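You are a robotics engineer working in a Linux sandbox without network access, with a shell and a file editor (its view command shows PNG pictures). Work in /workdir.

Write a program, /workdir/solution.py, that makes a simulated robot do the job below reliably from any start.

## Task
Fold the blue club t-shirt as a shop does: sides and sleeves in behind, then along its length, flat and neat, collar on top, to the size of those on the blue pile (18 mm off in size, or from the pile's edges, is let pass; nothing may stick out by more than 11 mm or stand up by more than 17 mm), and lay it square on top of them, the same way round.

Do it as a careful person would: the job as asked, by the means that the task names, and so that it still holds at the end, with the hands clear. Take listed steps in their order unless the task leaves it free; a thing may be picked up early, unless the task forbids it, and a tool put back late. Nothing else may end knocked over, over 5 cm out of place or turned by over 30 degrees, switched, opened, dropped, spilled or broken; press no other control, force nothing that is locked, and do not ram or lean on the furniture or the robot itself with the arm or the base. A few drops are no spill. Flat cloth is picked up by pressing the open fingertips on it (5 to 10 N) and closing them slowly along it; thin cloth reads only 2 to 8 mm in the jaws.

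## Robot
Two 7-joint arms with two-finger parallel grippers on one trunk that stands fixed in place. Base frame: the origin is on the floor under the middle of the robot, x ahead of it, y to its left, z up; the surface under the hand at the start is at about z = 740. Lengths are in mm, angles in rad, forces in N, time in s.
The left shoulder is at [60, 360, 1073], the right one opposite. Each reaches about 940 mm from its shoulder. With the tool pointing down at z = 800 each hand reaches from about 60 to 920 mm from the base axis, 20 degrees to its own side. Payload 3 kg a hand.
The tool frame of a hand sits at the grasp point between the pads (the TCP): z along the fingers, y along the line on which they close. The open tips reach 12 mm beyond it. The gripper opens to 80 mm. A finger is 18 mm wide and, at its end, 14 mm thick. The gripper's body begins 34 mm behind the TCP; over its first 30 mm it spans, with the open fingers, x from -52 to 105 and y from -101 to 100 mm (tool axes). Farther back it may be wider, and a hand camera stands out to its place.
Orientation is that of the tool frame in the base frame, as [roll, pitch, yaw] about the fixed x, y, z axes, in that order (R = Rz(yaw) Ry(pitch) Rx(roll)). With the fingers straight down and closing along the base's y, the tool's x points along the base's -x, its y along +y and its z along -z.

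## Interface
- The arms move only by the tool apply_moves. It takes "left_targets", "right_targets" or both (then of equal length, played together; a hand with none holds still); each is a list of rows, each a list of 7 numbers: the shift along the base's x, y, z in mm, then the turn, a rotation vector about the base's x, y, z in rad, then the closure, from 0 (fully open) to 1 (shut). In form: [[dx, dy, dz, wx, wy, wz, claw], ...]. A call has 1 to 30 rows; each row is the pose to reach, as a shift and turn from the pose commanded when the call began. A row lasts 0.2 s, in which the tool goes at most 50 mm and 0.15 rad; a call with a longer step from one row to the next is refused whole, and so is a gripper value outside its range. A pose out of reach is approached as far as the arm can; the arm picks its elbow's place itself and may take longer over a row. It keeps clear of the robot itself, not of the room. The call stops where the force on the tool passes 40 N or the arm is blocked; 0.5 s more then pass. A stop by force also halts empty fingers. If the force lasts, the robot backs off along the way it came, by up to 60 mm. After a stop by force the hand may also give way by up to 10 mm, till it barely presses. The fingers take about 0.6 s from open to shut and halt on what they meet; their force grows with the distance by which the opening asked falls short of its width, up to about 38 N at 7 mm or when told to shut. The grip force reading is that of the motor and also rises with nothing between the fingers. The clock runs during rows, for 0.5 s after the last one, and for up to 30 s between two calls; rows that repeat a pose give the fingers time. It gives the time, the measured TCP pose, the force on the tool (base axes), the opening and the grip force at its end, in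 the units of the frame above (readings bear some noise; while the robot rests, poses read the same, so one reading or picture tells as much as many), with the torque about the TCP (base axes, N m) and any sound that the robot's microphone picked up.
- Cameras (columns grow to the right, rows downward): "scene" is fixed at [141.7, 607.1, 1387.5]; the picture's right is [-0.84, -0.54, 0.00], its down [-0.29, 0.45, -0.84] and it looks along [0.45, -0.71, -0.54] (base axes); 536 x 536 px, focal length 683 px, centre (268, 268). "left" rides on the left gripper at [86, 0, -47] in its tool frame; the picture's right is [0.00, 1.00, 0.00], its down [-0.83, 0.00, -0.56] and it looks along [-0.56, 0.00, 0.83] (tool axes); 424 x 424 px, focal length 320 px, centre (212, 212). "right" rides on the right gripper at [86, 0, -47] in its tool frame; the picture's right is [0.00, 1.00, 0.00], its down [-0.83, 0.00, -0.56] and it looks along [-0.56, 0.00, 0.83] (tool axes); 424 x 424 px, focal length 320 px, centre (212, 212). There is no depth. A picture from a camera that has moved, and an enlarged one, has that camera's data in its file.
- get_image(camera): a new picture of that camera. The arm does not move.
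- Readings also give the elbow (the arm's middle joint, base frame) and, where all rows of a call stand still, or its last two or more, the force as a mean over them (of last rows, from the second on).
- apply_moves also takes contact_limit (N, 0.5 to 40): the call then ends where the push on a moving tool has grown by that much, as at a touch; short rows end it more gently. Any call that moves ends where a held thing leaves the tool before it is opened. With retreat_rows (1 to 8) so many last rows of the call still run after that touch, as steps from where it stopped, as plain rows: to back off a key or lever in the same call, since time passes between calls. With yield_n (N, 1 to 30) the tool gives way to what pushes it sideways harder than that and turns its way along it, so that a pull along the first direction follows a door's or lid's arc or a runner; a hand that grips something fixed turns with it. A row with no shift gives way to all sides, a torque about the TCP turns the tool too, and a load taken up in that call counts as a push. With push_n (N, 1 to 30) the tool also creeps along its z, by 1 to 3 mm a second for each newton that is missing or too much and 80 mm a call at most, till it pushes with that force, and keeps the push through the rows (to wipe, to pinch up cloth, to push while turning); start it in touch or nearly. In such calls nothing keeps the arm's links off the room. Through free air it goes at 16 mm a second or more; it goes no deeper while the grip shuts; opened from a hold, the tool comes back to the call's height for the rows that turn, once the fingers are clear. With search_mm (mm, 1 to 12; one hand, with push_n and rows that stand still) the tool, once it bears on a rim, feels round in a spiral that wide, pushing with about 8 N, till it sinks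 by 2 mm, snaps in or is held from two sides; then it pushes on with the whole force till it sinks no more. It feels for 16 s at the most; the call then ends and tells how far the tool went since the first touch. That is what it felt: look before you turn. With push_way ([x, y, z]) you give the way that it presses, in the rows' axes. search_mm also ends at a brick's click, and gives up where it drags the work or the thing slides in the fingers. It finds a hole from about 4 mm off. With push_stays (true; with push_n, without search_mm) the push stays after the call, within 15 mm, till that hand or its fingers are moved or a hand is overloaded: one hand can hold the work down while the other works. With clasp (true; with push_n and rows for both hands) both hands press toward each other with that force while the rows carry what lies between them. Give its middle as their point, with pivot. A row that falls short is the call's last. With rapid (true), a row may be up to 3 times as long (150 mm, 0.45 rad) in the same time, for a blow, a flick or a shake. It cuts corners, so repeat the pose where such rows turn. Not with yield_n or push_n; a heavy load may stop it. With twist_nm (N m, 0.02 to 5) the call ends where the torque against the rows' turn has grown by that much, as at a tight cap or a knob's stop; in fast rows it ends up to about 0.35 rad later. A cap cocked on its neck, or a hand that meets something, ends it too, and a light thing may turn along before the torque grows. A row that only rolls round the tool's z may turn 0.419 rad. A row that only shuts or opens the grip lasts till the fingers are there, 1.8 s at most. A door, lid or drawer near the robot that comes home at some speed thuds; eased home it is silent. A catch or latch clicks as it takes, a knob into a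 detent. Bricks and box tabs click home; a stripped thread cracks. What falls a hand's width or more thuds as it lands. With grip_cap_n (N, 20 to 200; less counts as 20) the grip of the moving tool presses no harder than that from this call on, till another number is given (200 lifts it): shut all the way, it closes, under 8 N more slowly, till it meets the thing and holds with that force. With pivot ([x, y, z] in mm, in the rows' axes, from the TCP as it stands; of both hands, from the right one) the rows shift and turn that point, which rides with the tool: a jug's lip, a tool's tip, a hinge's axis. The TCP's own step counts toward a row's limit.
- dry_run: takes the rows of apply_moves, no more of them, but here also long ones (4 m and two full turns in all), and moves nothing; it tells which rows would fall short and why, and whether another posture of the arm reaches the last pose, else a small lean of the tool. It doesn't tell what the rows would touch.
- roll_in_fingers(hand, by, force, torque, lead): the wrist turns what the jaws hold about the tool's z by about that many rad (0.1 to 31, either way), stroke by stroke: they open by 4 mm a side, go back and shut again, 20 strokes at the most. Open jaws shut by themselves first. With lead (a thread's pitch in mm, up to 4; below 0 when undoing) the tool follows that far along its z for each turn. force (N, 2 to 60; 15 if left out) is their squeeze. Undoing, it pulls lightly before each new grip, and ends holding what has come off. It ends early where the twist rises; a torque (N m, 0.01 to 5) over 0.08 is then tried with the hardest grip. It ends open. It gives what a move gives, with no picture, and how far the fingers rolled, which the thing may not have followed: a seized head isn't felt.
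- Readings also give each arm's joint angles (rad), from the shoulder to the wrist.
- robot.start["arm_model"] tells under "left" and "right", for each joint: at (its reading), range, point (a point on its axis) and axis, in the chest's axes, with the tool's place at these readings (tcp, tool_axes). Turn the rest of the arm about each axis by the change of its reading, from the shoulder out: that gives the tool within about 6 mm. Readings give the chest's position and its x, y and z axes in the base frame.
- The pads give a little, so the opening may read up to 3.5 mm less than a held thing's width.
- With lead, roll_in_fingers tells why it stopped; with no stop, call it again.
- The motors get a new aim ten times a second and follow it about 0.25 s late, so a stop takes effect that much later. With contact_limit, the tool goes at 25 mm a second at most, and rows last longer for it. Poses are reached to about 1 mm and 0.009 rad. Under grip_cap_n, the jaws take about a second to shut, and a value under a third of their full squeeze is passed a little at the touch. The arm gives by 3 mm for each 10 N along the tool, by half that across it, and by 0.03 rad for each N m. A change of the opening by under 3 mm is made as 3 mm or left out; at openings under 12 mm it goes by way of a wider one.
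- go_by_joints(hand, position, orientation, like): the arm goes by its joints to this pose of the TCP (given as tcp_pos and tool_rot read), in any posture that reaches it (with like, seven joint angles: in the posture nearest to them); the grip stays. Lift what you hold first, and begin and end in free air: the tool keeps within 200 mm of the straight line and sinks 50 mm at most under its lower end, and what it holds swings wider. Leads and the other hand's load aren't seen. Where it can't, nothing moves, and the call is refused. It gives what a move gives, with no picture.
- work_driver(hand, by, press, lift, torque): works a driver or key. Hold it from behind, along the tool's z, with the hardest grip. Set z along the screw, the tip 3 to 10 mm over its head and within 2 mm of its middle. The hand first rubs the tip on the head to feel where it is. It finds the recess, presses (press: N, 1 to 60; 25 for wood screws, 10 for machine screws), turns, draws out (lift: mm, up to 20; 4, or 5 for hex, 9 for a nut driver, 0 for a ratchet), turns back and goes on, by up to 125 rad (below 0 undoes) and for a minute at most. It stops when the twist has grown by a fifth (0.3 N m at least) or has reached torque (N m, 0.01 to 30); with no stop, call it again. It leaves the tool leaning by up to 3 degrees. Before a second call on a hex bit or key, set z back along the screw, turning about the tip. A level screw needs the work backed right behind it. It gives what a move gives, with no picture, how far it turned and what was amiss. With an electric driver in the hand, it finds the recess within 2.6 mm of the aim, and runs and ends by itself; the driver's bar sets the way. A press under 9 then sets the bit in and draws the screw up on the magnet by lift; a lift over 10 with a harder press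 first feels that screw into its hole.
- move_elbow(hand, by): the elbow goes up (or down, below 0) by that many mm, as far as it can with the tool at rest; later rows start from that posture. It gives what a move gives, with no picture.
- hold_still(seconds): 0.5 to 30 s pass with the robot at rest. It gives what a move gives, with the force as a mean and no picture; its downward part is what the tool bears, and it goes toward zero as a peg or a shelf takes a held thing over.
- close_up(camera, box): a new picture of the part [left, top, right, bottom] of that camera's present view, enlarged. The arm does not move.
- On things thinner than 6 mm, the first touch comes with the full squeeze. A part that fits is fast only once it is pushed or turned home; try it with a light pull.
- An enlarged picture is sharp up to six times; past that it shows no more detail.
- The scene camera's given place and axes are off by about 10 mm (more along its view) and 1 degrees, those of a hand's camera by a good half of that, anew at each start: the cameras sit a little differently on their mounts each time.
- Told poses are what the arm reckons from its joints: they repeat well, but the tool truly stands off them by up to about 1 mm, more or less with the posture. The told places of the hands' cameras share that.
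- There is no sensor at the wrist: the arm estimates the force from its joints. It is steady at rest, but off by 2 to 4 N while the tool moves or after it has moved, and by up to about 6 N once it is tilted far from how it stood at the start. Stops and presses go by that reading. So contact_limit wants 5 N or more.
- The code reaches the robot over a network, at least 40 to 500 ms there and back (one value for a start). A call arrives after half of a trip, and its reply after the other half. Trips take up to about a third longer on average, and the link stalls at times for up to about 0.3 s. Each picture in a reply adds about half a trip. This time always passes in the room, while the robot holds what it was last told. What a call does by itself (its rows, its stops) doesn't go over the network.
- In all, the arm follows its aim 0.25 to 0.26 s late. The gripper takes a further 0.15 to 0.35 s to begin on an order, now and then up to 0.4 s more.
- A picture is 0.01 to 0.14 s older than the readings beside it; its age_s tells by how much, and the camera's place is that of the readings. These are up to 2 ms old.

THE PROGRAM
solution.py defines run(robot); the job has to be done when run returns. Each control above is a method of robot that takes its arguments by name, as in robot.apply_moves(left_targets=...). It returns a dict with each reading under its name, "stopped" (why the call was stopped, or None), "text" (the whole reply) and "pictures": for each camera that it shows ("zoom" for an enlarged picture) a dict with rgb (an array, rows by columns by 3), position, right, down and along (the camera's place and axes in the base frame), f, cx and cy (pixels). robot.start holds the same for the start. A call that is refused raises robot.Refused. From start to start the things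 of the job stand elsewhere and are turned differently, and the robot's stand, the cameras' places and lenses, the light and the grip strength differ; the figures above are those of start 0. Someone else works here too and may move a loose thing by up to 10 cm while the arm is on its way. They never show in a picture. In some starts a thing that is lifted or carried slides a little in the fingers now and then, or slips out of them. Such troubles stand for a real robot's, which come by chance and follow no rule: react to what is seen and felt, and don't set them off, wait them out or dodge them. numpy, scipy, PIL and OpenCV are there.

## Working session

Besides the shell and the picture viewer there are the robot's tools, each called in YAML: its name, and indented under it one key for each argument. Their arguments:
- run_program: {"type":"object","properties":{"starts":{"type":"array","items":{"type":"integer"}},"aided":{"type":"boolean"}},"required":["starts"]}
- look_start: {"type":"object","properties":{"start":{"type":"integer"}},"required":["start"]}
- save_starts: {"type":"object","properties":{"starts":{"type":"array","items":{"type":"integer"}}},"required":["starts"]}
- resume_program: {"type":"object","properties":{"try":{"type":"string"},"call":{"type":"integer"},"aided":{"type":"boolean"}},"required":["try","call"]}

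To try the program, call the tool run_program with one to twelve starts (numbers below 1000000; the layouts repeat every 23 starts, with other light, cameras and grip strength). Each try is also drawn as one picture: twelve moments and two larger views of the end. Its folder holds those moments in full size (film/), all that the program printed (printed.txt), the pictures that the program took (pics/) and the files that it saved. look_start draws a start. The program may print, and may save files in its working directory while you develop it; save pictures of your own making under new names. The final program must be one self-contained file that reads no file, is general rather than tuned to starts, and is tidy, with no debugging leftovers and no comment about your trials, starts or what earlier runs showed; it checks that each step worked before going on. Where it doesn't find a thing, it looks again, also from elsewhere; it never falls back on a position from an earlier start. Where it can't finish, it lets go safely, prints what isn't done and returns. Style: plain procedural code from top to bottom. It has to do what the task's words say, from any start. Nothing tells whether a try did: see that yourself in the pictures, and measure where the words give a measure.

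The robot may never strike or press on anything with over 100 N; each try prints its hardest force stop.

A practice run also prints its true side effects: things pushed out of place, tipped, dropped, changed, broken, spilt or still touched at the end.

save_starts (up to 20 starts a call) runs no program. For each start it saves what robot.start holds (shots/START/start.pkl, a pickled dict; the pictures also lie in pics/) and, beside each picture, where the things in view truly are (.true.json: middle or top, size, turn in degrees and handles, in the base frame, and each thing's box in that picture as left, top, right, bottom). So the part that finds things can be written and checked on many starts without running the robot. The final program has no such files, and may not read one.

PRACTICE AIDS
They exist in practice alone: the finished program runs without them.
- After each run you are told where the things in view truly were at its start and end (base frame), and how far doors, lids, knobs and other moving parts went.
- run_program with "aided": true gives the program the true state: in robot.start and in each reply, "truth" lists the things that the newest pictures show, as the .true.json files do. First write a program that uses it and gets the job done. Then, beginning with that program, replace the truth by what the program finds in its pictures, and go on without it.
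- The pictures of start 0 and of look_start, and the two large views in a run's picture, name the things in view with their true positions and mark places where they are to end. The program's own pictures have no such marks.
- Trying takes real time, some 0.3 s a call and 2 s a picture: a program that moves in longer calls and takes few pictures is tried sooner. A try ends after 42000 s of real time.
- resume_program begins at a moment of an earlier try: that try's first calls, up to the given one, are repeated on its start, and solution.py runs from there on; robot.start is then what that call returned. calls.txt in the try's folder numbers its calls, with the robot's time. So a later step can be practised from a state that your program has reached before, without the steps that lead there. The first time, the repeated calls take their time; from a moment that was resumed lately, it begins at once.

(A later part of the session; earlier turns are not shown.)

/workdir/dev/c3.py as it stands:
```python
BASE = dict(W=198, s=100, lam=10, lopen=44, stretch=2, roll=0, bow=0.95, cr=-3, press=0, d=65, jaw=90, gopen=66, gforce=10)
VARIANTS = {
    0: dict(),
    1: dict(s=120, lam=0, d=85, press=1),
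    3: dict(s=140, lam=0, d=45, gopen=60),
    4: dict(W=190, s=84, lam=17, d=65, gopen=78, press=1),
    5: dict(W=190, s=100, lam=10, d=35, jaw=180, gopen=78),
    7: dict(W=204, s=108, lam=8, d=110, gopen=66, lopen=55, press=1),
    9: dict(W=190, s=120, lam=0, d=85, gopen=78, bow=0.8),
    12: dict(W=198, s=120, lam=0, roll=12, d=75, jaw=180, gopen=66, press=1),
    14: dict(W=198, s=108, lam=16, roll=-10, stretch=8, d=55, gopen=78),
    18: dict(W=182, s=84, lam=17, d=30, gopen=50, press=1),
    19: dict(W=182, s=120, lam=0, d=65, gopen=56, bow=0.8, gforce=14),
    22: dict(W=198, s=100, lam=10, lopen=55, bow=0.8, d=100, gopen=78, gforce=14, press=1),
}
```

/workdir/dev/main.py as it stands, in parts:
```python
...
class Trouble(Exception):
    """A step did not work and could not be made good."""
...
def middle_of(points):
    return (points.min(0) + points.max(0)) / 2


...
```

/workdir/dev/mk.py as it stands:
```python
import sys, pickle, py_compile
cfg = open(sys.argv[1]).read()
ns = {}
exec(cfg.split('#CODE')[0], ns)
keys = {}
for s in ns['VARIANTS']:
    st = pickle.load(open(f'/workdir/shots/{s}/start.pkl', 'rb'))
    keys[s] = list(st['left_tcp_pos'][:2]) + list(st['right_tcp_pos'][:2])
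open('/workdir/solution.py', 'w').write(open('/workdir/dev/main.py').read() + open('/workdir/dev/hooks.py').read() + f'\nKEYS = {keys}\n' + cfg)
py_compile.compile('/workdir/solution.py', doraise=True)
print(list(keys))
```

```bash
cd /workdir/dev && wc -l main.py hooks.py c3.py mk.py fake.py sheet.py && cat main.py
```

```text
  505 main.py
   57 hooks.py
   15 c3.py
   11 mk.py
   60 fake.py
   34 sheet.py
  682 total
"""Fold a spread t-shirt as a shop does and lay it on the pile.

A hand's pose is seven numbers: x, y, z, the yaw of the jaws in degrees, the way the fingers lean
(a level vector, in degrees) and the closure. u runs from the hem to the collar, v to the left of u.
"""
import cv2
import numpy as np
from scipy.optimize import least_squares
from scipy.spatial.transform import Rotation as Rot

TABLE = 740.0
TOUCH = TABLE + 15          # height of the TCP when the tips press on one layer of cloth
PILE_TOP = TABLE + 41
SHOULDER = {'left': np.array([60.0, 360.0]), 'right': np.array([60.0, -360.0])}
SIDE = {'left': 1, 'right': -1}
DOWN = Rot.from_matrix(np.diag([-1.0, 1.0, -1.0]))
CAMERA_AT = np.array([86.0, 0.0, -47.0])
CAMERA_TILT = 34.0

POSE = {}
READING = {}
MOUNT_ERROR = {'left': np.zeros(6), 'right': np.zeros(6)}
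GRIP_CAPS = [34, 36]


class Trouble(Exception):
    """A step did not work and could not be made good."""


# ---------------------------------------------------------------- geometry

def axes(yaw):
    """Unit vectors along a heading (degrees) and to the left of it."""
    a = np.radians(yaw)
    return np.array([np.cos(a), np.sin(a)]), np.array([-np.sin(a), np.cos(a)])


def heading(direction):
    return float(np.degrees(np.arctan2(direction[1], direction[0])))


def spot(origin, yaw, along, across):
    u, v = axes(yaw)
    return origin + along * u + across * v


def leaning(lean):
    return Rot.from_rotvec(np.radians([lean[1], -lean[0], 0.0]))


def rotation(pose):
    return leaning(pose[4:6]) * Rot.from_euler('z', pose[3], degrees=True) * DOWN


# ---------------------------------------------------------------- moving

def take_readings(reply):
    READING.update(reply)
    for hand, side in SIDE.items():
        turn = Rot.from_euler('xyz', reply[hand + '_tool_rot'])
        fingers = turn.apply([0, 0, 1])
        lean = fingers[:2] * np.degrees(np.arccos(np.clip(-fingers[2], -1, 1))) / max(np.hypot(*fingers[:2]), 1e-9)
        yaw = heading((leaning(lean).inv() * turn).apply([-1, 0, 0]))
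        yaw = (yaw + 65 * side + 180) % 360 - 180 - 65 * side
        closure = POSE[hand][6] if hand in POSE else 1 - reply[hand + '_gripper_width'] / 80
        POSE[hand] = np.array([*reply[hand + '_tcp_pos'], yaw, *lean, closure])


def pose(hand, xy=None, z=None, yaw=None, lean=None, opening=None):
    """The hand's present pose with some parts of it changed."""
    new = POSE[hand].copy()
    for part, value in ((slice(0, 2), xy), (2, z), (3, yaw), (slice(4, 6), lean)):
        if value is not None:
            new[part] = value
    if opening is not None:
        new[6] = 1 - opening / 80
    return new


def move(robot, ways, step=48.0, **options):
    """Play a list of poses for each hand together; tell whether the last ones were reached."""
    hands = list(ways)
    marks = np.array([[POSE[hand], *ways[hand]] for hand in hands]).swapaxes(0, 1)
    rows = []
    for a, b in zip(marks, marks[1:]):
        turn = np.abs(b - a)[:, 3] + np.linalg.norm((b - a)[:, 4:6], axis=1)
        count = int(max(np.linalg.norm((b - a)[:, :3], axis=1).max() / step, turn.max() / 8)) + 1
        rows += [a + (b - a) * k / count for k in range(1, count + 1)]
    before = marks[0]
    for first in range(0, len(rows), 30):
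        part = rows[first:first + 30]
        targets = {hand + '_targets': [[*(row[i, :3] - before[i, :3]).tolist(),
                                        *(rotation(row[i]) * rotation(before[i]).inv()).as_rotvec().tolist(),
                                        float(np.clip(row[i, 6], 0, 1))] for row in part]
                   for i, hand in enumerate(hands)}
        before = part[-1]
        for i, hand in enumerate(hands):
            POSE[hand][6] = before[i, 6]
        try:
            reply = robot.apply_moves(**targets, **options)
        except robot.Refused as why:  #DEV
            log('REFUSED', why)  #DEV
            take_readings(robot.hold_still(seconds=0.5))  #DEV
            return False  #DEV
        except robot.Refused:
            take_readings(robot.hold_still(seconds=0.5))
            return False
        take_readings(reply)
        if reply['stopped'] or 'out of reach' in reply['text']: log('   !!', reply['stopped'], [l for l in reply['text'].split('\n') if 'reach' in l], np.round(before[:, :6]).tolist())  #DEV
        if reply['stopped'] or any(np.linalg.norm(POSE[hand][:3] - before[i, :3]) > 15 for i, hand in enumerate(hands)):
            return False
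    return True


def travel(robot, ways):
    """Move through free air; where the straight way is barred, go by the joints."""
    for _ in range(2):
        if move(robot, ways):
            return True
        ways = {hand: way[-1:] for hand, way in ways.items()}
        for hand, (goal,) in ways.items():
            above = goal[:3] + [0, 0, max(0.0, TABLE + 200 - goal[2])]
            try:
                move(robot, {hand: [pose(hand, z=max(POSE[hand][2], TABLE + 200))]})
                take_readings(robot.go_by_joints(hand=hand, position=above.tolist(),
                                                 orientation=rotation(goal).as_euler('xyz').tolist()))
            except robot.Refused:
                take_readings(robot.hold_still(seconds=0.5))
    return False


def parked(hand):
    return pose(hand, (380, 560 * SIDE[hand]), TABLE + 320, lean=(0, 0), opening=80)


def other(hand):
    return 'left' if hand == 'right' else 'right'


# ---------------------------------------------------------------- seeing

def picture(robot, hand):
    pic = dict(robot.get_image(camera=hand)['pictures'][hand], hand=hand)
    pic['blue'] = blueness(pic['rgb'])
    return pic


def look_down(robot, hand, xy, height, yaw=None, tilt=CAMERA_TILT):
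    """Take a picture with a hand's camera at some height over a place, the other hand out of the way."""
    yaw = -180 * SIDE[hand] if yaw is None else yaw
    goal = pose(hand, yaw=yaw, lean=-tilt * axes(yaw)[0], opening=80)
    goal[:3] = [*xy, TABLE + height] - rotation(goal).apply(CAMERA_AT)
    travel(robot, {hand: [goal], other(hand): [parked(other(hand))]})
    return picture(robot, hand)


def blueness(rgb):
    """About 1 on the blue cloth and 0 on all that is grey, white or warm in colour."""
    rgb = cv2.GaussianBlur(rgb.astype(np.float32), (0, 0), 0.6) + 10
    tint = np.log(rgb[..., 2] / rgb[..., 0])
    blue = tint[tint > 0.25]
    level = np.median(blue) if blue.size > 500 else 0.55
    return np.clip(1 + (tint - level) / 0.7, 0, 1).astype(np.float32)


def in_sight(pic, margin):
    """1 where a picture shows the room, 0 near its rim and behind the open fingers."""
    h, w = pic['rgb'].shape[:2]
    seen = np.zeros((h, w), np.float32)
    seen[1:-1, 1:-1] = 1
    seen[int(0.73 * h):, :int(0.24 * w)] = 0
    seen[int(0.73 * h):, int(0.76 * w):] = 0
    return cv2.erode(seen, np.ones((2 * margin + 1,) * 2))


def grid(centre, half, step):
    steps = np.arange(-half, half + step, step)
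    return np.dstack(np.meshgrid(centre[0] + steps, centre[1] + steps, indexing='ij'))


def sample(pic, image, xy, z):
    """The values that an image has at the points xy of the level plane z."""
    error = MOUNT_ERROR[pic['hand']]
    told = np.column_stack([pic['right'], pic['down'], pic['along']])
    place, frame = pic['position'] + told @ error[3:], told @ Rot.from_rotvec(error[:3]).as_matrix()
    p = (np.dstack([xy, np.full(xy.shape[:2], z)]) - place) @ frame
    px = (p[..., :2] / np.maximum(p[..., 2:], 1.0) * pic['f'] + [pic['cx'] - 0.5, pic['cy'] - 0.5]).astype(np.float32)
    return cv2.remap(image, px[..., 0], px[..., 1], cv2.INTER_LINEAR)


def patch(pic, xy, z, near, area=(15000, 1e6)):
    """Filled mask, over the points xy, of the blue patch of some size that lies nearest to a place."""
    step = xy[1, 0, 0] - xy[0, 0, 0]
    mask = (sample(pic, pic['blue'], xy, z) > 0.5).astype(np.uint8)
    found = [c for c in cv2.findContours(mask, cv2.RETR_EXTERNAL, cv2.CHAIN_APPROX_NONE)[0]
             if area[0] < cv2.contourArea(c) * step ** 2 < area[1]]
    mask[:] = 0
    if found:
        at = tuple(map(float, (near - xy[0, 0])[::-1] / step))
        cv2.drawContours(mask, [max(found, key=lambda c: cv2.pointPolygonTest(c, at, True))], -1, 1, -1)
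    return mask


def outline(pic, near, z, area):
    """Points round the blue thing nearest to a place (None if there is none), and whether all of it shows."""
    xy = grid(near, 520, 1)
    mask = patch(pic, xy, z, near, area)
    if not mask.any():
        return None, False
    blur = int(round(1.5 * (pic['position'][2] - z) / pic['f']))
    mask = cv2.dilate(mask, cv2.getStructuringElement(cv2.MORPH_ELLIPSE, (2 * blur + 1,) * 2))
    rim = mask > cv2.erode(mask, np.ones((3, 3)))
    return xy[rim], bool(sample(pic, in_sight(pic, 1), xy, z)[rim].min() > 0.5)


def middle_of(points):
    return (points.min(0) + points.max(0)) / 2


def survey(robot, hand, near, z, height, area, what):
    """Outline of a blue thing, seen whole from straight above; looks round about where it isn't found."""
    around = [(0, 0), (0, -150), (0, 150), (-120, 0), (120, 0)]
    at = np.array(near, float)
    for _ in range(7):
        pic = look_down(robot, hand, at - (0.06 * height, 0), height)
        points, whole = outline(pic, at, z, area)
        keep(pic, what)  #DEV
        if points is None:
            around = around[1:] + around[:1]
            at = np.array(near, float) + around[0]
        elif whole and np.linalg.norm(middle_of(points) - at) < 0.15 * height:
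            return points
        else:
            at = middle_of(points)
    raise Trouble(f'the {what} was not found')


def calibrate(robot, hand, centre):
    """Find the mounting error of a hand's camera that makes three views of the spread shirt agree."""
    side = SIDE[hand]
    y = side * max(side * centre[1], 30)
    pics = [look_down(robot, hand, (430, y + 60 * side), 520, 0, 28),
            look_down(robot, hand, (centre[0], y + 120 * side), 390, -90 * side, 25),
            look_down(robot, hand, (centre[0] - 60, y), 580)]
    xy = grid(centre, 330, 3)
    images = [cv2.GaussianBlur(p['blue'], (0, 0), 2.8 * p['f'] / (p['position'][2] - TABLE)) for p in pics]
    shirt = cv2.dilate(patch(pics[-1], xy, TABLE, centre), np.ones((13, 13))) > 0
    seen = [shirt & (sample(p, in_sight(p, 10), xy, TABLE) > 0.99) for p in pics]
    scale = np.array([0.01] * 3 + [6.0] * 3)

    def misfit(x):
        MOUNT_ERROR[hand] = x * scale
        views = [sample(p, image, xy, TABLE + 2) for p, image in zip(pics, images)]
        return np.concatenate([(views[i] - views[j])[seen[i] & seen[j]] for i in range(3) for j in range(i)] + [0.5 * x])

    def slopes(x):
        return np.column_stack([(misfit(x + d) - misfit(x - d)) / 0.2 for d in 0.1 * np.eye(6)])

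    fit = least_squares(misfit, np.zeros(6), slopes, max_nfev=15).x
    log('calibrate', hand, np.round(fit, 2))  #DEV
    MOUNT_ERROR[hand] = fit * scale
    return np.abs(fit).max() < 4.5


def profile(points, origin, yaw, stations):
    """How far an outline reaches along a heading at each of some offsets to the left of the origin."""
    u, v = axes(yaw)
    along, across = (points - origin) @ u, (points - origin) @ v
    return np.array([along[np.abs(across - s) < 1.5].max(initial=-1e3) for s in stations])


def edge(points, origin, yaw, start, end):
    """Distance from the origin and outward heading of the straight edge that lies toward a heading."""
    stations = np.arange(start, end, 4.0)
    reach = profile(points, origin, yaw, stations)
    i, j = np.triu_indices(len(stations), len(stations) // 3)
    slope = np.median((reach[j] - reach[i]) / (stations[j] - stations[i]))
    return np.median(reach - slope * stations), yaw - np.degrees(np.arctan(slope))


def spread_pose(points):
    """Middle of the hem, heading, width at the hem and length of the spread shirt."""
    hem = points.mean(0)
    stations = np.arange(-300, 300, 10.0)
    yaw = min(np.arange(-90, 90, 2.0), key=lambda a: np.minimum(
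        np.abs(profile(points, hem, a + 90, stations) - profile(points, hem, a - 90, -stations)), 40).sum())
    for _ in range(2):
        hem = spot(hem, yaw, -edge(points, hem, yaw + 180, -140, 140)[0], 0)
        left, left_yaw = edge(points, hem, yaw + 90, -240, -20)
        right, right_yaw = edge(points, hem, yaw - 90, 20, 240)
        hem = spot(hem, yaw, 0, (left - right) / 2)
        yaw = (left_yaw + right_yaw) / 2
    return hem, yaw, left + right, ((points - hem) @ axes(yaw)[0]).max()


def box_pose(points, yaw):
    """Middle, heading, width and length of a folded piece whose heading is roughly known."""
    middle = middle_of(points)
    for _ in range(3):
        along = (points - middle) @ axes(yaw)[0]
        middle = spot(middle, yaw, (along.max() + along.min()) / 2, 0)
        span = 0.35 * np.ptp(along)
        left, left_yaw = edge(points, middle, yaw + 90, -span, span)
        right, right_yaw = edge(points, middle, yaw - 90, -span, span)
        middle = spot(middle, yaw, 0, (left - right) / 2)
        yaw = (left_yaw + right_yaw) / 2
    return middle, yaw, left + right, np.ptp(along)


# ---------------------------------------------------------------- handling cloth

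def lean_for(hand, xy, yaw):
    """A lean along the fingers' width that brings a far place within reach."""
    out = xy - SHOULDER[hand]
    way = axes(yaw)[0]
    way = way * np.sign(way @ out)
    return way * np.clip(0.35 * (np.linalg.norm(out) - 775), 0, 18)


def pinch(robot, places, yaws, opening, force, floor=TOUCH, leans=None):
    """Press the open tips on the cloth at some places and close them."""
    above = {hand: pose(hand, xy, floor + 110, yaws[hand], leans[hand] if leans else lean_for(hand, xy, yaws[hand]), opening)
             for hand, xy in places.items()}
    if len(places) == 2:
        apart = places['left'] - places['right']
        apart *= max(0.0, 110 / np.linalg.norm(apart) - 0.5)
        ways = {hand: [goal + np.r_[SIDE[hand] * apart, np.zeros(5)], goal] for hand, goal in above.items()}
    else:
        ways = {hand: [goal] for hand, goal in above.items()}
    if not travel(robot, ways):
        raise Trouble('the hands could not reach the shirt')
    move(robot, {hand: [pose(hand, xy, floor + 20)] for hand, xy in places.items()})
    move(robot, {hand: [pose(hand, xy, floor + 2)] for hand, xy in places.items()}, step=10, contact_limit=6)
    move(robot, {hand: [pose(hand)] * 3 + [pose(hand, opening=0)] for hand in places}, push_n=force, push_way=[0, 0, -1])
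    show('pinched')  #DEV
    for _ in range(2):
        if all(READING[hand + '_gripper_force'] > 18 for hand in places):
            break
        GRIP_CAPS.reverse()
        move(robot, {hand: [pose(hand)] for hand in places}, grip_cap_n=GRIP_CAPS[0])
        show('fixed')  #DEV


def carry(robot, ways, step=25):
    """Move held cloth through lists of (place, height)."""
    return move(robot, {hand: [pose(hand, xy, z) for xy, z in way] for hand, way in ways.items()}, step=step)


def release(robot, hands, opening=22):
    move(robot, {hand: [pose(hand, opening=opening), pose(hand, z=POSE[hand][2] + 3, opening=opening)] for hand in hands})
    move(robot, {hand: [pose(hand, z=POSE[hand][2] + 40), pose(hand, z=POSE[hand][2] + 110)] for hand in hands}, step=36)
    show('released')  #DEV


def fold_side(robot, line, goal, side):
    """Lift the shirt by a fold line, let the side hang, and lay the line down at the goal with the side behind."""
    yaw = heading(line['left'] - line['right'])
    u, v = axes(yaw)
    out = side * v
    inward = np.clip(215 - min((goal[hand] - line[hand]) @ out for hand in line), 20, 175)
    turn = heading(goal['left'] - goal['right']) - yaw
    pinch(robot, line, {'left': yaw - 180, 'right': yaw}, 30, 7)
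    up, down = {}, {}
    for hand, xy in line.items():
        taut = 2 * SIDE[hand] * u
        top, end, end_yaw = xy + taut - inward * out, goal[hand] + taut, POSE[hand][3] + turn
        lean = lean_for(hand, end, end_yaw)
        up[hand] = [pose(hand, xy + taut - 0.1 * inward * out, TOUCH + 28), pose(hand, top, TOUCH + 190)]
        down[hand] = [pose(hand, top + 165 * out, TOUCH + 14), pose(hand, end, TOUCH + 6, end_yaw, lean)]
    move(robot, up, step=30)
    show('top')  #DEV
    move(robot, down, step=25)
    show('laid')  #DEV
    release(robot, line)


def laying_arc(touch, yaw, floor, drop, slide):
    """Places and heights that lay down what hangs by some drop, its ends touching first and then sliding a little."""
    way = [(touch, floor + drop + 15)]
    for angle in (10, 30, 50, 70):
        a = np.radians(angle)
        way.append((spot(touch, yaw, -drop * np.sin(a) - slide * angle / 90, 0), floor + V['bow'] * drop * np.cos(a) + 8))
    return way


def fold_length(robot, crease, yaw, length):
    """Lift the strip by its crease and lay it down again toward the robot, the lower half behind."""
    v = axes(yaw)[1]
    half = V['s'] / 2
    places = {hand: spot(crease, yaw, 0, side * half) for hand, side in SIDE.items()}
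    pinch(robot, places, {hand: yaw - 90 * side for hand, side in SIDE.items()}, V['lopen'], 9,
          leans={hand: -side * V['lam'] * v for hand, side in SIDE.items()})
    drop = length / 2 - 18
    touch = np.array([705.0, crease[1]])
    half += V['stretch'] / 2
    ways = [(crease, TOUCH + 35), (spot(crease, yaw, 30, 0), TOUCH + drop + 40), (touch, TOUCH + drop + 40)]
    carry(robot, {hand: [(xy + side * half * v, z) for xy, z in ways] for hand, side in SIDE.items()}, 30)
    show('hang'); side_view(robot, 'hang')  #DEV
    if V['roll']:  #DEV
        move(robot, {hand: [pose(hand, lean=-side * (V['lam'] + V['roll']) * v)] for hand, side in SIDE.items()})  #DEV
    ways = laying_arc(touch, yaw, TOUCH, drop, 30) + [(spot(touch, yaw, -drop - 40, 0), TOUCH + 16)]
    carry(robot, {hand: [(xy + side * half * v, z) for xy, z in ways] for hand, side in SIDE.items()})
    show('laid')  #DEV
    release(robot, places, 30)
    if V['press']:  #DEV
        c = {hand: spot(ways[-1][0], yaw, 10, side * (V['W'] / 2 - 12)) for hand, side in SIDE.items()}  #DEV
        move(robot, {hand: [pose(hand, xy, TOUCH + 70, lean=(0, 0), opening=20), pose(hand, xy, TOUCH + 18, lean=(0, 0), opening=20)] for hand, xy in c.items()})  #DEV
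        move(robot, {hand: [pose(hand)] * 4 for hand in c}, push_n=10, push_way=[0, 0, -1])  #DEV
        show('pressing')  #DEV
        move(robot, {hand: [pose(hand, z=TOUCH + 110)] for hand in c}, step=30)  #DEV
        show('pressed')  #DEV
    move(robot, {hand: [pose(hand, POSE[hand][:2] + side * 60 * v)] for hand, side in SIDE.items()})
    return spot(ways[-1][0], yaw, 105, 0)


def lay_on_pile(robot, bundle, pile):
    middle, yaw, width, long = bundle
    start = spot(middle, yaw, V['d'] - long / 2, 0)
    pinch(robot, {'right': start}, {'right': yaw + V['jaw']}, V['gopen'], V['gforce'], TOUCH + 6)
    keep(picture(robot, 'right'), 'grip')  #DEV
    drop = long - V['d'] - (V['gopen'] / 2 - 6 if V['jaw'] == 90 else 0)
    top = PILE_TOP + drop + 70
    carry(robot, {'right': [(start, TOUCH + 35), (spot(start, yaw, 0.3 * drop, 0), TOUCH + 0.7 * drop), (spot(start, yaw, 0.8 * drop, 0), top)]}, 30)
    touch = spot(pile[0], pile[1], long / 2 + 10, 0)
    move(robot, {'right': [pose('right', touch, top, pile[1] + V['jaw'])]}, step=40)
    aim(robot, 'left', [640, max(touch[1] + 520, 100), 980], [*touch, 860])  #DEV
    show('carried'); keep(picture(robot, 'left'), 'tow'); side_view(robot, 'tow')  #DEV
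    way = laying_arc(touch, pile[1], PILE_TOP + 15, drop, 10) + [(spot(touch, pile[1], -drop - 12, 0), PILE_TOP + 28)]
    carry(robot, {'right': way[:4]})
    show('lowering'); keep(picture(robot, 'left'), 'tow')  #DEV
    carry(robot, {'right': way[4:]})
    show('laid'); keep(picture(robot, 'left'), 'tow')  #DEV
    release(robot, ['right'], V['gopen'])
    keep(picture(robot, 'left'), 'tow')  #DEV


# ---------------------------------------------------------------- the job

SHIRT_AREA = (75000, 300000)
FOLDED_AREA = (25000, 90000)


def do_job(robot):
    shirt = middle_of(survey(robot, 'left', (540, 30), TABLE + 2, 600, SHIRT_AREA, 'shirt'))
    calibrate(robot, 'right', shirt)
    pile = box_pose(survey(robot, 'right', (620, -450), PILE_TOP - 9, 450, FOLDED_AREA, 'pile'), 0)
    log('pile', *pile, [(t['centre'], t['yaw'] + 90) for t in TRUTH.values() if 'folded' in t['name']])  #DEV
    calibrate(robot, 'left', shirt)
    hem, yaw, spread, length = spread_pose(survey(robot, 'left', shirt, TABLE + 2, 600, SHIRT_AREA, 'shirt'))
    log('spread', hem, yaw, spread, length)  #DEV
    show('flat')  #DEV

    width = V['W']
    marks = {'left': (length - 47, width / 2 - 2), 'right': (14, width / 2)}
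    line = {hand: spot(hem, yaw, *mark) for hand, mark in marks.items()}
    strip_yaw = 7.0
    goal_hem = np.array([np.clip(hem[0], 280, 310), 110.0])
    while True:
        goal = {hand: spot(goal_hem, strip_yaw, *mark) for hand, mark in marks.items()}
        if all(d[1] > max(40, 1.2 * abs(d[0])) for d in (goal[hand] - line[hand] for hand in line)):
            break
        goal_hem[1] += 5
    log('goal', goal_hem)  #DEV
    fold_side(robot, line, goal, 1)

    points = survey(robot, 'left', spot(goal_hem, strip_yaw, length / 2, -80), TABLE + 6, 560, SHIRT_AREA, 'shirt')
    yaw = edge(points, goal_hem, strip_yaw + 90, -length + 60, -10)[1] - 90
    hem = spot(goal_hem, yaw, -edge(points, goal_hem, yaw + 180, -90, 90)[0], 0)
    hem = spot(hem, yaw, 0, edge(points, hem, yaw + 90, -length + 60, -10)[0] - width / 2)
    log('half', hem, yaw, *edge(points, hem, yaw - 90, 20, 240), profile(points, hem, yaw + 90, -np.arange(10, 460, 40)).round())  #DEV
    line = {'left': spot(hem, yaw, length - 47, -width / 2 + 2), 'right': spot(hem, yaw, 14, -width / 2 + 2)}
    fold_side(robot, line, {hand: spot(xy, yaw, 0, -3) for hand, xy in line.items()}, -1)

    points = survey(robot, 'left', spot(hem, yaw, length / 2, 0), TABLE + 8, 540, SHIRT_AREA, 'shirt')
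    middle, yaw, wide, long = box_pose(points, yaw)
    report('strip', points, middle, yaw, wide, long)  #DEV
    log('CHECKPOINT strip', READING['time']); pickle.dump((middle, yaw, wide, long, pile, MOUNT_ERROR), open('strip.pk', 'wb'))  #DEV
    from_strip(robot, middle, yaw, long, pile)


def from_strip(robot, middle, yaw, long, pile):
    near = fold_length(robot, spot(middle, yaw, V['cr'], 0), yaw, long)
    points = survey(robot, 'left', near, TABLE + 14, 360, FOLDED_AREA, 'bundle')
    bundle = box_pose(points, yaw)
    report('bundle', points, *bundle)  #DEV
    aim(robot, 'left', [*spot(bundle[0], bundle[1], 30, 330), 900], [*bundle[0], 750]); keep(picture(robot, 'left'), 'side')  #DEV
    travel(robot, {'left': [parked('left')]})
    log('CHECKPOINT bundle', READING['time']); pickle.dump((bundle, pile, MOUNT_ERROR), open('bundle.pk', 'wb'))  #DEV
    finish(robot, bundle, pile)


def finish(robot, bundle, pile):
    lay_on_pile(robot, bundle, pile)
    points = survey(robot, 'right', pile[0], PILE_TOP + 12, 400, FOLDED_AREA, 'placed')
    report('placed', points, *box_pose(points, pile[1]))  #DEV
    log('pile now', [(t['centre'], t['yaw'] + 90) for t in TRUTH.values() if 'folded' in t['name']])  #DEV


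def run(robot):
    take_readings(robot.start)
    dev_start(robot)  #DEV
    try:
        do_job(robot)
    except Trouble as why:
        print('Not done:', why)
```

```bash
cd /workdir/dev && cat hooks.py c3.py mk.py fake.py sheet.py
```

```text
import pickle, time
V = {}
TRUTH = {}
DEV = {'n': 0, 't0': time.time()}


def log(*a):
    with open('log.txt', 'a') as f, np.printoptions(precision=1, suppress=True, linewidth=200):
        print(*[round(x, 1) if isinstance(x, float) else x for x in a], file=f)


def keep(pic, name):
    DEV['n'] += 1
    d = {k: v for k, v in pic.items() if k != 'blue'}
    d['err'] = MOUNT_ERROR.get(pic.get('hand'), np.zeros(6)).copy()
    pickle.dump(d, open(f"{DEV['n']:02d}_{name}.pkl", 'wb'))


def side_view(robot, name):
    keep(robot.get_image(camera='scene')['pictures']['scene'], name + 'S')


def show(tag):
    for t in READING.get('truth') or []:
        TRUTH[t['name'], round(t['centre'][2] / 10) if 'folded' in t['name'] else 0] = t
    t = TRUTH.get(('blue club t-shirt', 0), {})
    hands = ' '.join(f"{h[0].upper()}{np.round(POSE[h][:4]).astype(int).tolist()} w{READING[h + '_gripper_width']}/{READING[h + '_gripper_force']} Fz{READING[h + '_force'][2]}" for h in SIDE if POSE[h][2] < 1000)
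    log(f"[{tag}] t={READING['time']} real={time.time() - DEV['t0']:.0f}", hands, 'top', t.get('top_z'), 'c', [int(x) for x in t.get('centre', [])], 'neck', [int(x) for x in t.get('neck', [])], [[int(x) for x in c] for c in t.get('own_corners', [])])


def report(tag, points, middle, yaw, wide, long):
    show(tag)
    st = np.linspace(-long / 2 + 8, long / 2 - 35, 9)
    log('  ', tag, middle, yaw, wide, long, 'L', profile(points, middle, yaw + 90, -st).round(), 'R', profile(points, middle, yaw - 90, st).round())


def aim(robot, hand, eye, target):
    eye = np.array(eye, float); d = np.array(target, float) - eye
    tilt = np.degrees(np.arctan2(np.hypot(*d[:2]), -d[2]))
    yaw = heading(d)
    yaw = (yaw + 65 * SIDE[hand] + 180) % 360 - 180 - 65 * SIDE[hand]
    goal = pose(hand, yaw=yaw, lean=(tilt - CAMERA_TILT) * axes(yaw)[0], opening=80)
    goal[:3] = eye - rotation(goal).apply(CAMERA_AT)
    mid = goal.copy(); mid[2] = max(goal[2], 950)
    move(robot, {hand: [mid, goal]})


def dev_start(robot):
    key = robot.start['left_tcp_pos'][:2] + robot.start['right_tcp_pos'][:2]
    V.update(BASE)
    if VARIANTS:
        k = min(VARIANTS, key=lambda s: np.abs(np.array(KEYS[s]) - key).sum())
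        V.update(VARIANTS[k])
    log(V)
    show('start')
BASE = dict(W=198, s=100, lam=10, lopen=44, stretch=2, roll=0, bow=0.95, cr=-3, press=0, d=65, jaw=90, gopen=66, gforce=10)
VARIANTS = {
    0: dict(),
    1: dict(s=120, lam=0, d=85, press=1),
    3: dict(s=140, lam=0, d=45, gopen=60),
    4: dict(W=190, s=84, lam=17, d=65, gopen=78, press=1),
    5: dict(W=190, s=100, lam=10, d=35, jaw=180, gopen=78),
    7: dict(W=204, s=108, lam=8, d=110, gopen=66, lopen=55, press=1),
    9: dict(W=190, s=120, lam=0, d=85, gopen=78, bow=0.8),
    12: dict(W=198, s=120, lam=0, roll=12, d=75, jaw=180, gopen=66, press=1),
    14: dict(W=198, s=108, lam=16, roll=-10, stretch=8, d=55, gopen=78),
    18: dict(W=182, s=84, lam=17, d=30, gopen=50, press=1),
    19: dict(W=182, s=120, lam=0, d=65, gopen=56, bow=0.8, gforce=14),
    22: dict(W=198, s=100, lam=10, lopen=55, bow=0.8, d=100, gopen=78, gforce=14, press=1),
}
import sys, pickle, py_compile
cfg = open(sys.argv[1]).read()
ns = {}
exec(cfg.split('#CODE')[0], ns)
keys = {}
for s in ns['VARIANTS']:
    st = pickle.load(open(f'/workdir/shots/{s}/start.pkl', 'rb'))
    keys[s] = list(st['left_tcp_pos'][:2]) + list(st['right_tcp_pos'][:2])
open('/workdir/solution.py', 'w').write(open('/workdir/dev/main.py').read() + open('/workdir/dev/hooks.py').read() + f'\nKEYS = {keys}\n' + cfg)
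py_compile.compile('/workdir/solution.py', doraise=True)
print(list(keys))
# offline smoke test: ideal robot, synthetic top views
import sys, os, importlib.util, pickle, numpy as np, cv2
from scipy.spatial.transform import Rotation as Rot
os.makedirs('/tmp/fake', exist_ok=True); os.chdir('/tmp/fake'); os.system('rm -f /tmp/fake/*')
spec = importlib.util.spec_from_file_location('sol', '/workdir/solution.py'); sol = importlib.util.module_from_spec(spec); spec.loader.exec_module(sol)
s = int(sys.argv[1])
class Robot:
    class Refused(Exception): pass
    def __init__(r):
        r.start = pickle.load(open(f'/workdir/shots/{s}/start.pkl', 'rb')); r.st = dict(r.start); r.stage = 0; r.held = {}; r.t = 0
        r.hem, r.yaw = np.array([300., 20.]), 4.0
        r.pile = (np.array([620., -450.]), 12.0)
        half = [(0, 182), (290, 182), (300, 222), (385, 274), (468, 107), (480, 75), (497, 60), (484, 0)]
        r.shape = half + [(a, -b) for a, b in half[::-1]]
    def reply(r):
        r.st.update(stopped=None, text='', time=round(r.t, 1)); return dict(r.st)
    def hold_still(r, seconds): r.t += seconds; return r.reply()
    def apply_moves(r, left_targets=None, right_targets=None, **kw):
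        done = False
        for h, rows in (('left', left_targets), ('right', right_targets)):
            if not rows: continue
            rows = np.array(rows); assert len(rows) <= 30
            full = np.vstack([np.zeros(7), rows])
            assert np.linalg.norm(np.diff(full[:, :3], axis=0), axis=1).max() <= 50, 'step'
            R = Rot.from_rotvec(full[:, 3:6]); assert (R[1:] * R[:-1].inv()).magnitude().max() <= 0.15, 'turn'
            r.st[h + '_tcp_pos'] = (np.array(r.st[h + '_tcp_pos']) + rows[-1, :3]).tolist()
            r.st[h + '_tool_rot'] = (R[-1] * Rot.from_euler('xyz', r.st[h + '_tool_rot'])).as_euler('xyz').tolist()
            p = np.array(r.st[h + '_tcp_pos'][:2])
            if rows[-1, 6] > 0.99:
                r.held.setdefault(h, p); r.st[h + '_gripper_width'] = 4.0 if r.stage < 2 else 7.0 if r.stage < 3 else 13.0; r.st[h + '_gripper_force'] = 25.0
            else:
                r.st[h + '_gripper_width'] = round(80 * (1 - rows[-1, 6]), 1); r.st[h + '_gripper_force'] = 0.0
                if h in r.held: done = True
            n = len(rows)
        r.t += 0.2 * n + 0.7
        if done:
            L, Rr = (np.array(r.st[h + '_tcp_pos'][:2]) for h in ('left', 'right'))
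            if r.stage == 0:
                r.yaw = sol.heading(L - Rr); r.hem = sol.spot(Rr, r.yaw, -14, -102); r.shape = [(a, min(b, 104)) for a, b in r.shape]
            if r.stage == 1: r.shape = [(a, max(b, -104)) for a, b in r.shape]
            if r.stage == 2:
                cut = ((r.held['left'] + r.held['right']) / 2 - r.hem) @ sol.axes(r.yaw)[0]
                r.shape = [(max(a, cut), b) for a, b in r.shape]; r.hem = sol.spot((L + Rr) / 2, r.yaw, -cut - 18, 0)
            if r.stage == 3: r.yaw = r.pile[1]; r.hem = sol.spot(r.pile[0], r.yaw, -372, 0)
            r.stage += 1; r.held = {}
        return r.reply()
    def get_image(r, camera):
        h = camera if camera != 'scene' else 'left'
        R = Rot.from_euler('xyz', r.st[h + '_tool_rot']); a = np.radians(34)
        pic = dict(position=np.array(r.st[h + '_tcp_pos']) + R.apply([86, 0, -47]), right=R.apply([0, 1, 0]), down=R.apply([-np.cos(a), 0, -np.sin(a)]), along=R.apply([-np.sin(a), 0, np.cos(a)]), f=320, cx=212, cy=212)
        im = np.full((424, 424, 3), (190, 150, 100), np.uint8)
        box = [(-117, -102), (-117, 102), (117, 102), (117, -102)]
        for pts in ([[*sol.spot(r.hem, r.yaw, *p), 742 if r.stage < 4 else 793] for p in r.shape], [[*sol.spot(*r.pile, *p), 772] for p in box]):
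            q = (np.array(pts) - pic['position']) @ np.column_stack([pic['right'], pic['down'], pic['along']])
            if q[:, 2].min() > 20: cv2.fillPoly(im, [np.int32((q[:, :2] / q[:, 2:] * 320 + 211.5) * 16)], (80, 125, 150), cv2.LINE_AA, 4)
        pic['rgb'] = cv2.GaussianBlur(im, (0, 0), 1)
        return dict(r.reply(), pictures={camera: pic})
    def close_up(r, camera, box): return dict(r.reply(), pictures={'zoom': r.get_image(camera)['pictures'][camera]})
sol.run(Robot())
os.system('cut -c1-230 log.txt')
import sys, glob, pickle, numpy as np, cv2
from PIL import Image
from scipy.spatial.transform import Rotation as Rot
def load(p): return pickle.load(open(p,'rb'))
def topview(pic,c,yaw,z,half=(170,150),res=1.0):
    e=pic.get('err',np.zeros(6)); told=np.column_stack([pic['right'],pic['down'],pic['along']])
    place,frame=pic['position']+told@e[3:],told@Rot.from_rotvec(e[:3]).as_matrix()
    a=np.radians(yaw); u=np.array([np.cos(a),np.sin(a)]); v=np.array([-u[1],u[0]])
    U,W=np.meshgrid(np.arange(half[0],-half[0],-res),np.arange(half[1],-half[1],-res),indexing='ij')
    xy=np.array(c)+U[...,None]*u+W[...,None]*v
    p=(np.dstack([xy,np.full(U.shape,z)])-place)@frame
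    px=(p[...,:2]/np.maximum(p[...,2:],1)*pic['f']+[pic['cx']-.5,pic['cy']-.5]).astype('f4')
    return cv2.remap(pic['rgb'],px[...,0],px[...,1],cv2.INTER_CUBIC)
def tile(ims,cols,out='/tmp/m.png'):
    o=[]
    h=max(i.shape[0] for i,_ in ims); w=max(i.shape[1] for i,_ in ims)
    for im,t in ims:
        b=np.zeros((h,w,3),'u1'); b[:im.shape[0],:im.shape[1]]=np.clip(255*(im/255.)**0.75,0,255)
        cv2.putText(b,t,(4,14),0,0.5,(255,255,255),1); o.append(b)
    while len(o)%cols: o.append(np.zeros_like(o[0]))
    Image.fromarray(np.vstack([np.hstack(o[i:i+cols]) for i in range(0,len(o),cols)])).save(out)
def name(p): return '/'.join(p.split('/')[-2:])[:-4].replace('start','')
def raw(paths,cols=4,px=400,crop=None):
    ims=[]
    for p in paths:
        im=load(p)['rgb'] if p.endswith('pkl') else np.array(Image.open(p).convert('RGB'))
        if crop: im=im[crop[1]:crop[3],crop[0]:crop[2]]
        ims.append((cv2.resize(im,(px,int(px*im.shape[0]/im.shape[1])),interpolation=cv2.INTER_AREA if px<im.shape[1] else cv2.INTER_CUBIC),name(p)))
    tile(ims,cols)
def runs(n): return sorted(glob.glob(f'/workdir/runs/{n:03d}_start*'),key=lambda d:int(d.split('start')[-1]))
def files(d,pat): return sorted(glob.glob(f'{d}/*_{pat}.pkl'))
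def before(d,pat,k=1):
    al=files(d,'*'); f=files(d,pat)
    return al[al.index(f[0])-k] if f else None
```

```bash
cd /workdir/dev && python3 - <<'E'
s=open('main.py').read()
s=s.replace("at - (0.06 * height, 0), height)","at - (0.1 * height, 0), height)")
s=s.replace("""        else:
            at = middle_of(points)
    raise Trouble(f'the {what} was not found')""","""        else:
            height += 0 if whole else 20
            at = middle_of(points)
    raise Trouble(f'the {what} was not found')""")
open('main.py','w').write(s)
E
python3 mk.py c3.py && python3 fake.py 0 | cut -c1-170 | tail -32
```

```text
[0, 1, 3, 4, 5, 7, 9, 12, 14, 18, 19, 22]
pile [ 620. -450.] 11.9 207.5 237.3 []
calibrate left [ 0.1 -0.  -0.1  0.   0.1  0.1]
spread [298.3  19.6] 4.1 368.3 500.6
[flat] t=34.9 real=3  top None c [] neck [] []
goal [298.3 110. ]
[pinched] t=44.1 real=3 L[744, 149, 757, -176] w4.0/25.0 Fz0.0 R[305, 119, 757, 4] w4.0/25.0 Fz0.0 top None c [] neck [] []
[top] t=46.4 real=3 L[754, 25, 945, -176] w4.0/25.0 Fz0.0 R[311, -5, 945, 4] w4.0/25.0 Fz0.0 top None c [] neck [] []
[laid] t=49.7 real=3 L[739, 262, 761, -173] w4.0/25.0 Fz0.0 R[298, 210, 761, 7] w4.0/25.0 Fz0.0 top None c [] neck [] []
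[released] t=52.3 real=3 L[739, 262, 874, -173] w22.0/0.0 Fz0.0 R[298, 210, 874, 7] w22.0/0.0 Fz0.0 top None c [] neck [] []
half [294.4 112.5] 6.8 189.9 -83.2 [99. 99. 99. 99. 99. 99. 99. 99. 99. 99. 99. 99.]
[pinched] t=63.6 real=3 L[756, 70, 757, -173] w4.0/25.0 Fz0.0 R[320, 18, 757, 7] w4.0/25.0 Fz0.0 top None c [] neck [] []
[top] t=66.3 real=3 L[738, 244, 945, -173] w4.0/25.0 Fz0.0 R[297, 191, 945, 7] w4.0/25.0 Fz0.0 top None c [] neck [] []
[laid] t=69.2 real=3 L[759, 67, 761, -173] w4.0/25.0 Fz0.0 R[318, 15, 761, 7] w4.0/25.0 Fz0.0 top None c [] neck [] []
[released] t=71.8 real=3 L[759, 67, 874, -173] w22.0/0.0 Fz0.0 R[318, 15, 874, 7] w22.0/0.0 Fz0.0 top None c [] neck [] []
[strip] t=75.1 real=4  top None c [] neck [] []
   strip [542.  136.1] 6.8 208.6 494.1 L [104. 104. 104. 104. 104. 104. 104. 105. 104.] R [104. 104. 104. 104. 104. 104. 105. 104. 105.]
CHECKPOINT strip 75.1
[pinched] t=83.3 real=4 L[533, 185, 757, -83] w7.0/25.0 Fz0.0 R[545, 86, 757, 97] w7.0/25.0 Fz0.0 top None c [] neck [] []
[hang] t=87.0 real=4  top None c [] neck [] []
[laid] t=91.5 real=4 L[432, 154, 771, -83] w7.0/25.0 Fz0.0 R[444, 53, 771, 97] w7.0/25.0 Fz0.0 top None c [] neck [] []
[released] t=94.1 real=4 L[432, 154, 884, -83] w30.0/0.0 Fz0.0 R[444, 53, 884, 97] w30.0/0.0 Fz0.0 top None c [] neck [] []
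[bundle] t=99.3 real=4  top None c [] neck [] []
   bundle [543.1 116.4] 6.8 204.1 246.9 L [102. 102. 102. 102. 102. 102. 102. 102. 102.] R [102. 102. 102. 102. 102. 102. 102. 102. 102.]
CHECKPOINT bundle 105.9
[pinched] t=113.3 real=4 R[485, 110, 763, 97] w13.0/25.0 Fz0.0 top None c [] neck [] []
[carried] t=123.2 real=4  top None c [] neck [] []
[lowering] t=125.9 real=4 R[629, -448, 899, 102] w13.0/25.0 Fz0.0 top None c [] neck [] []
[laid] t=127.6 real=4 R[587, -457, 809, 102] w13.0/25.0 Fz0.0 top None c [] neck [] []
[released] t=130.2 real=4 R[587, -457, 922, 102] w66.0/0.0 Fz0.0 top None c [] neck [] []
[placed] t=133.9 real=4  top None c [] neck [] []
   placed [ 618.3 -450.3] 11.9 211.3 255.3 L [105. 106. 106. 106. 106. 106. 106. 106. 106.] R [106. 106. 106. 106. 105. 106. 105. 106. 105.]
pile now []
```

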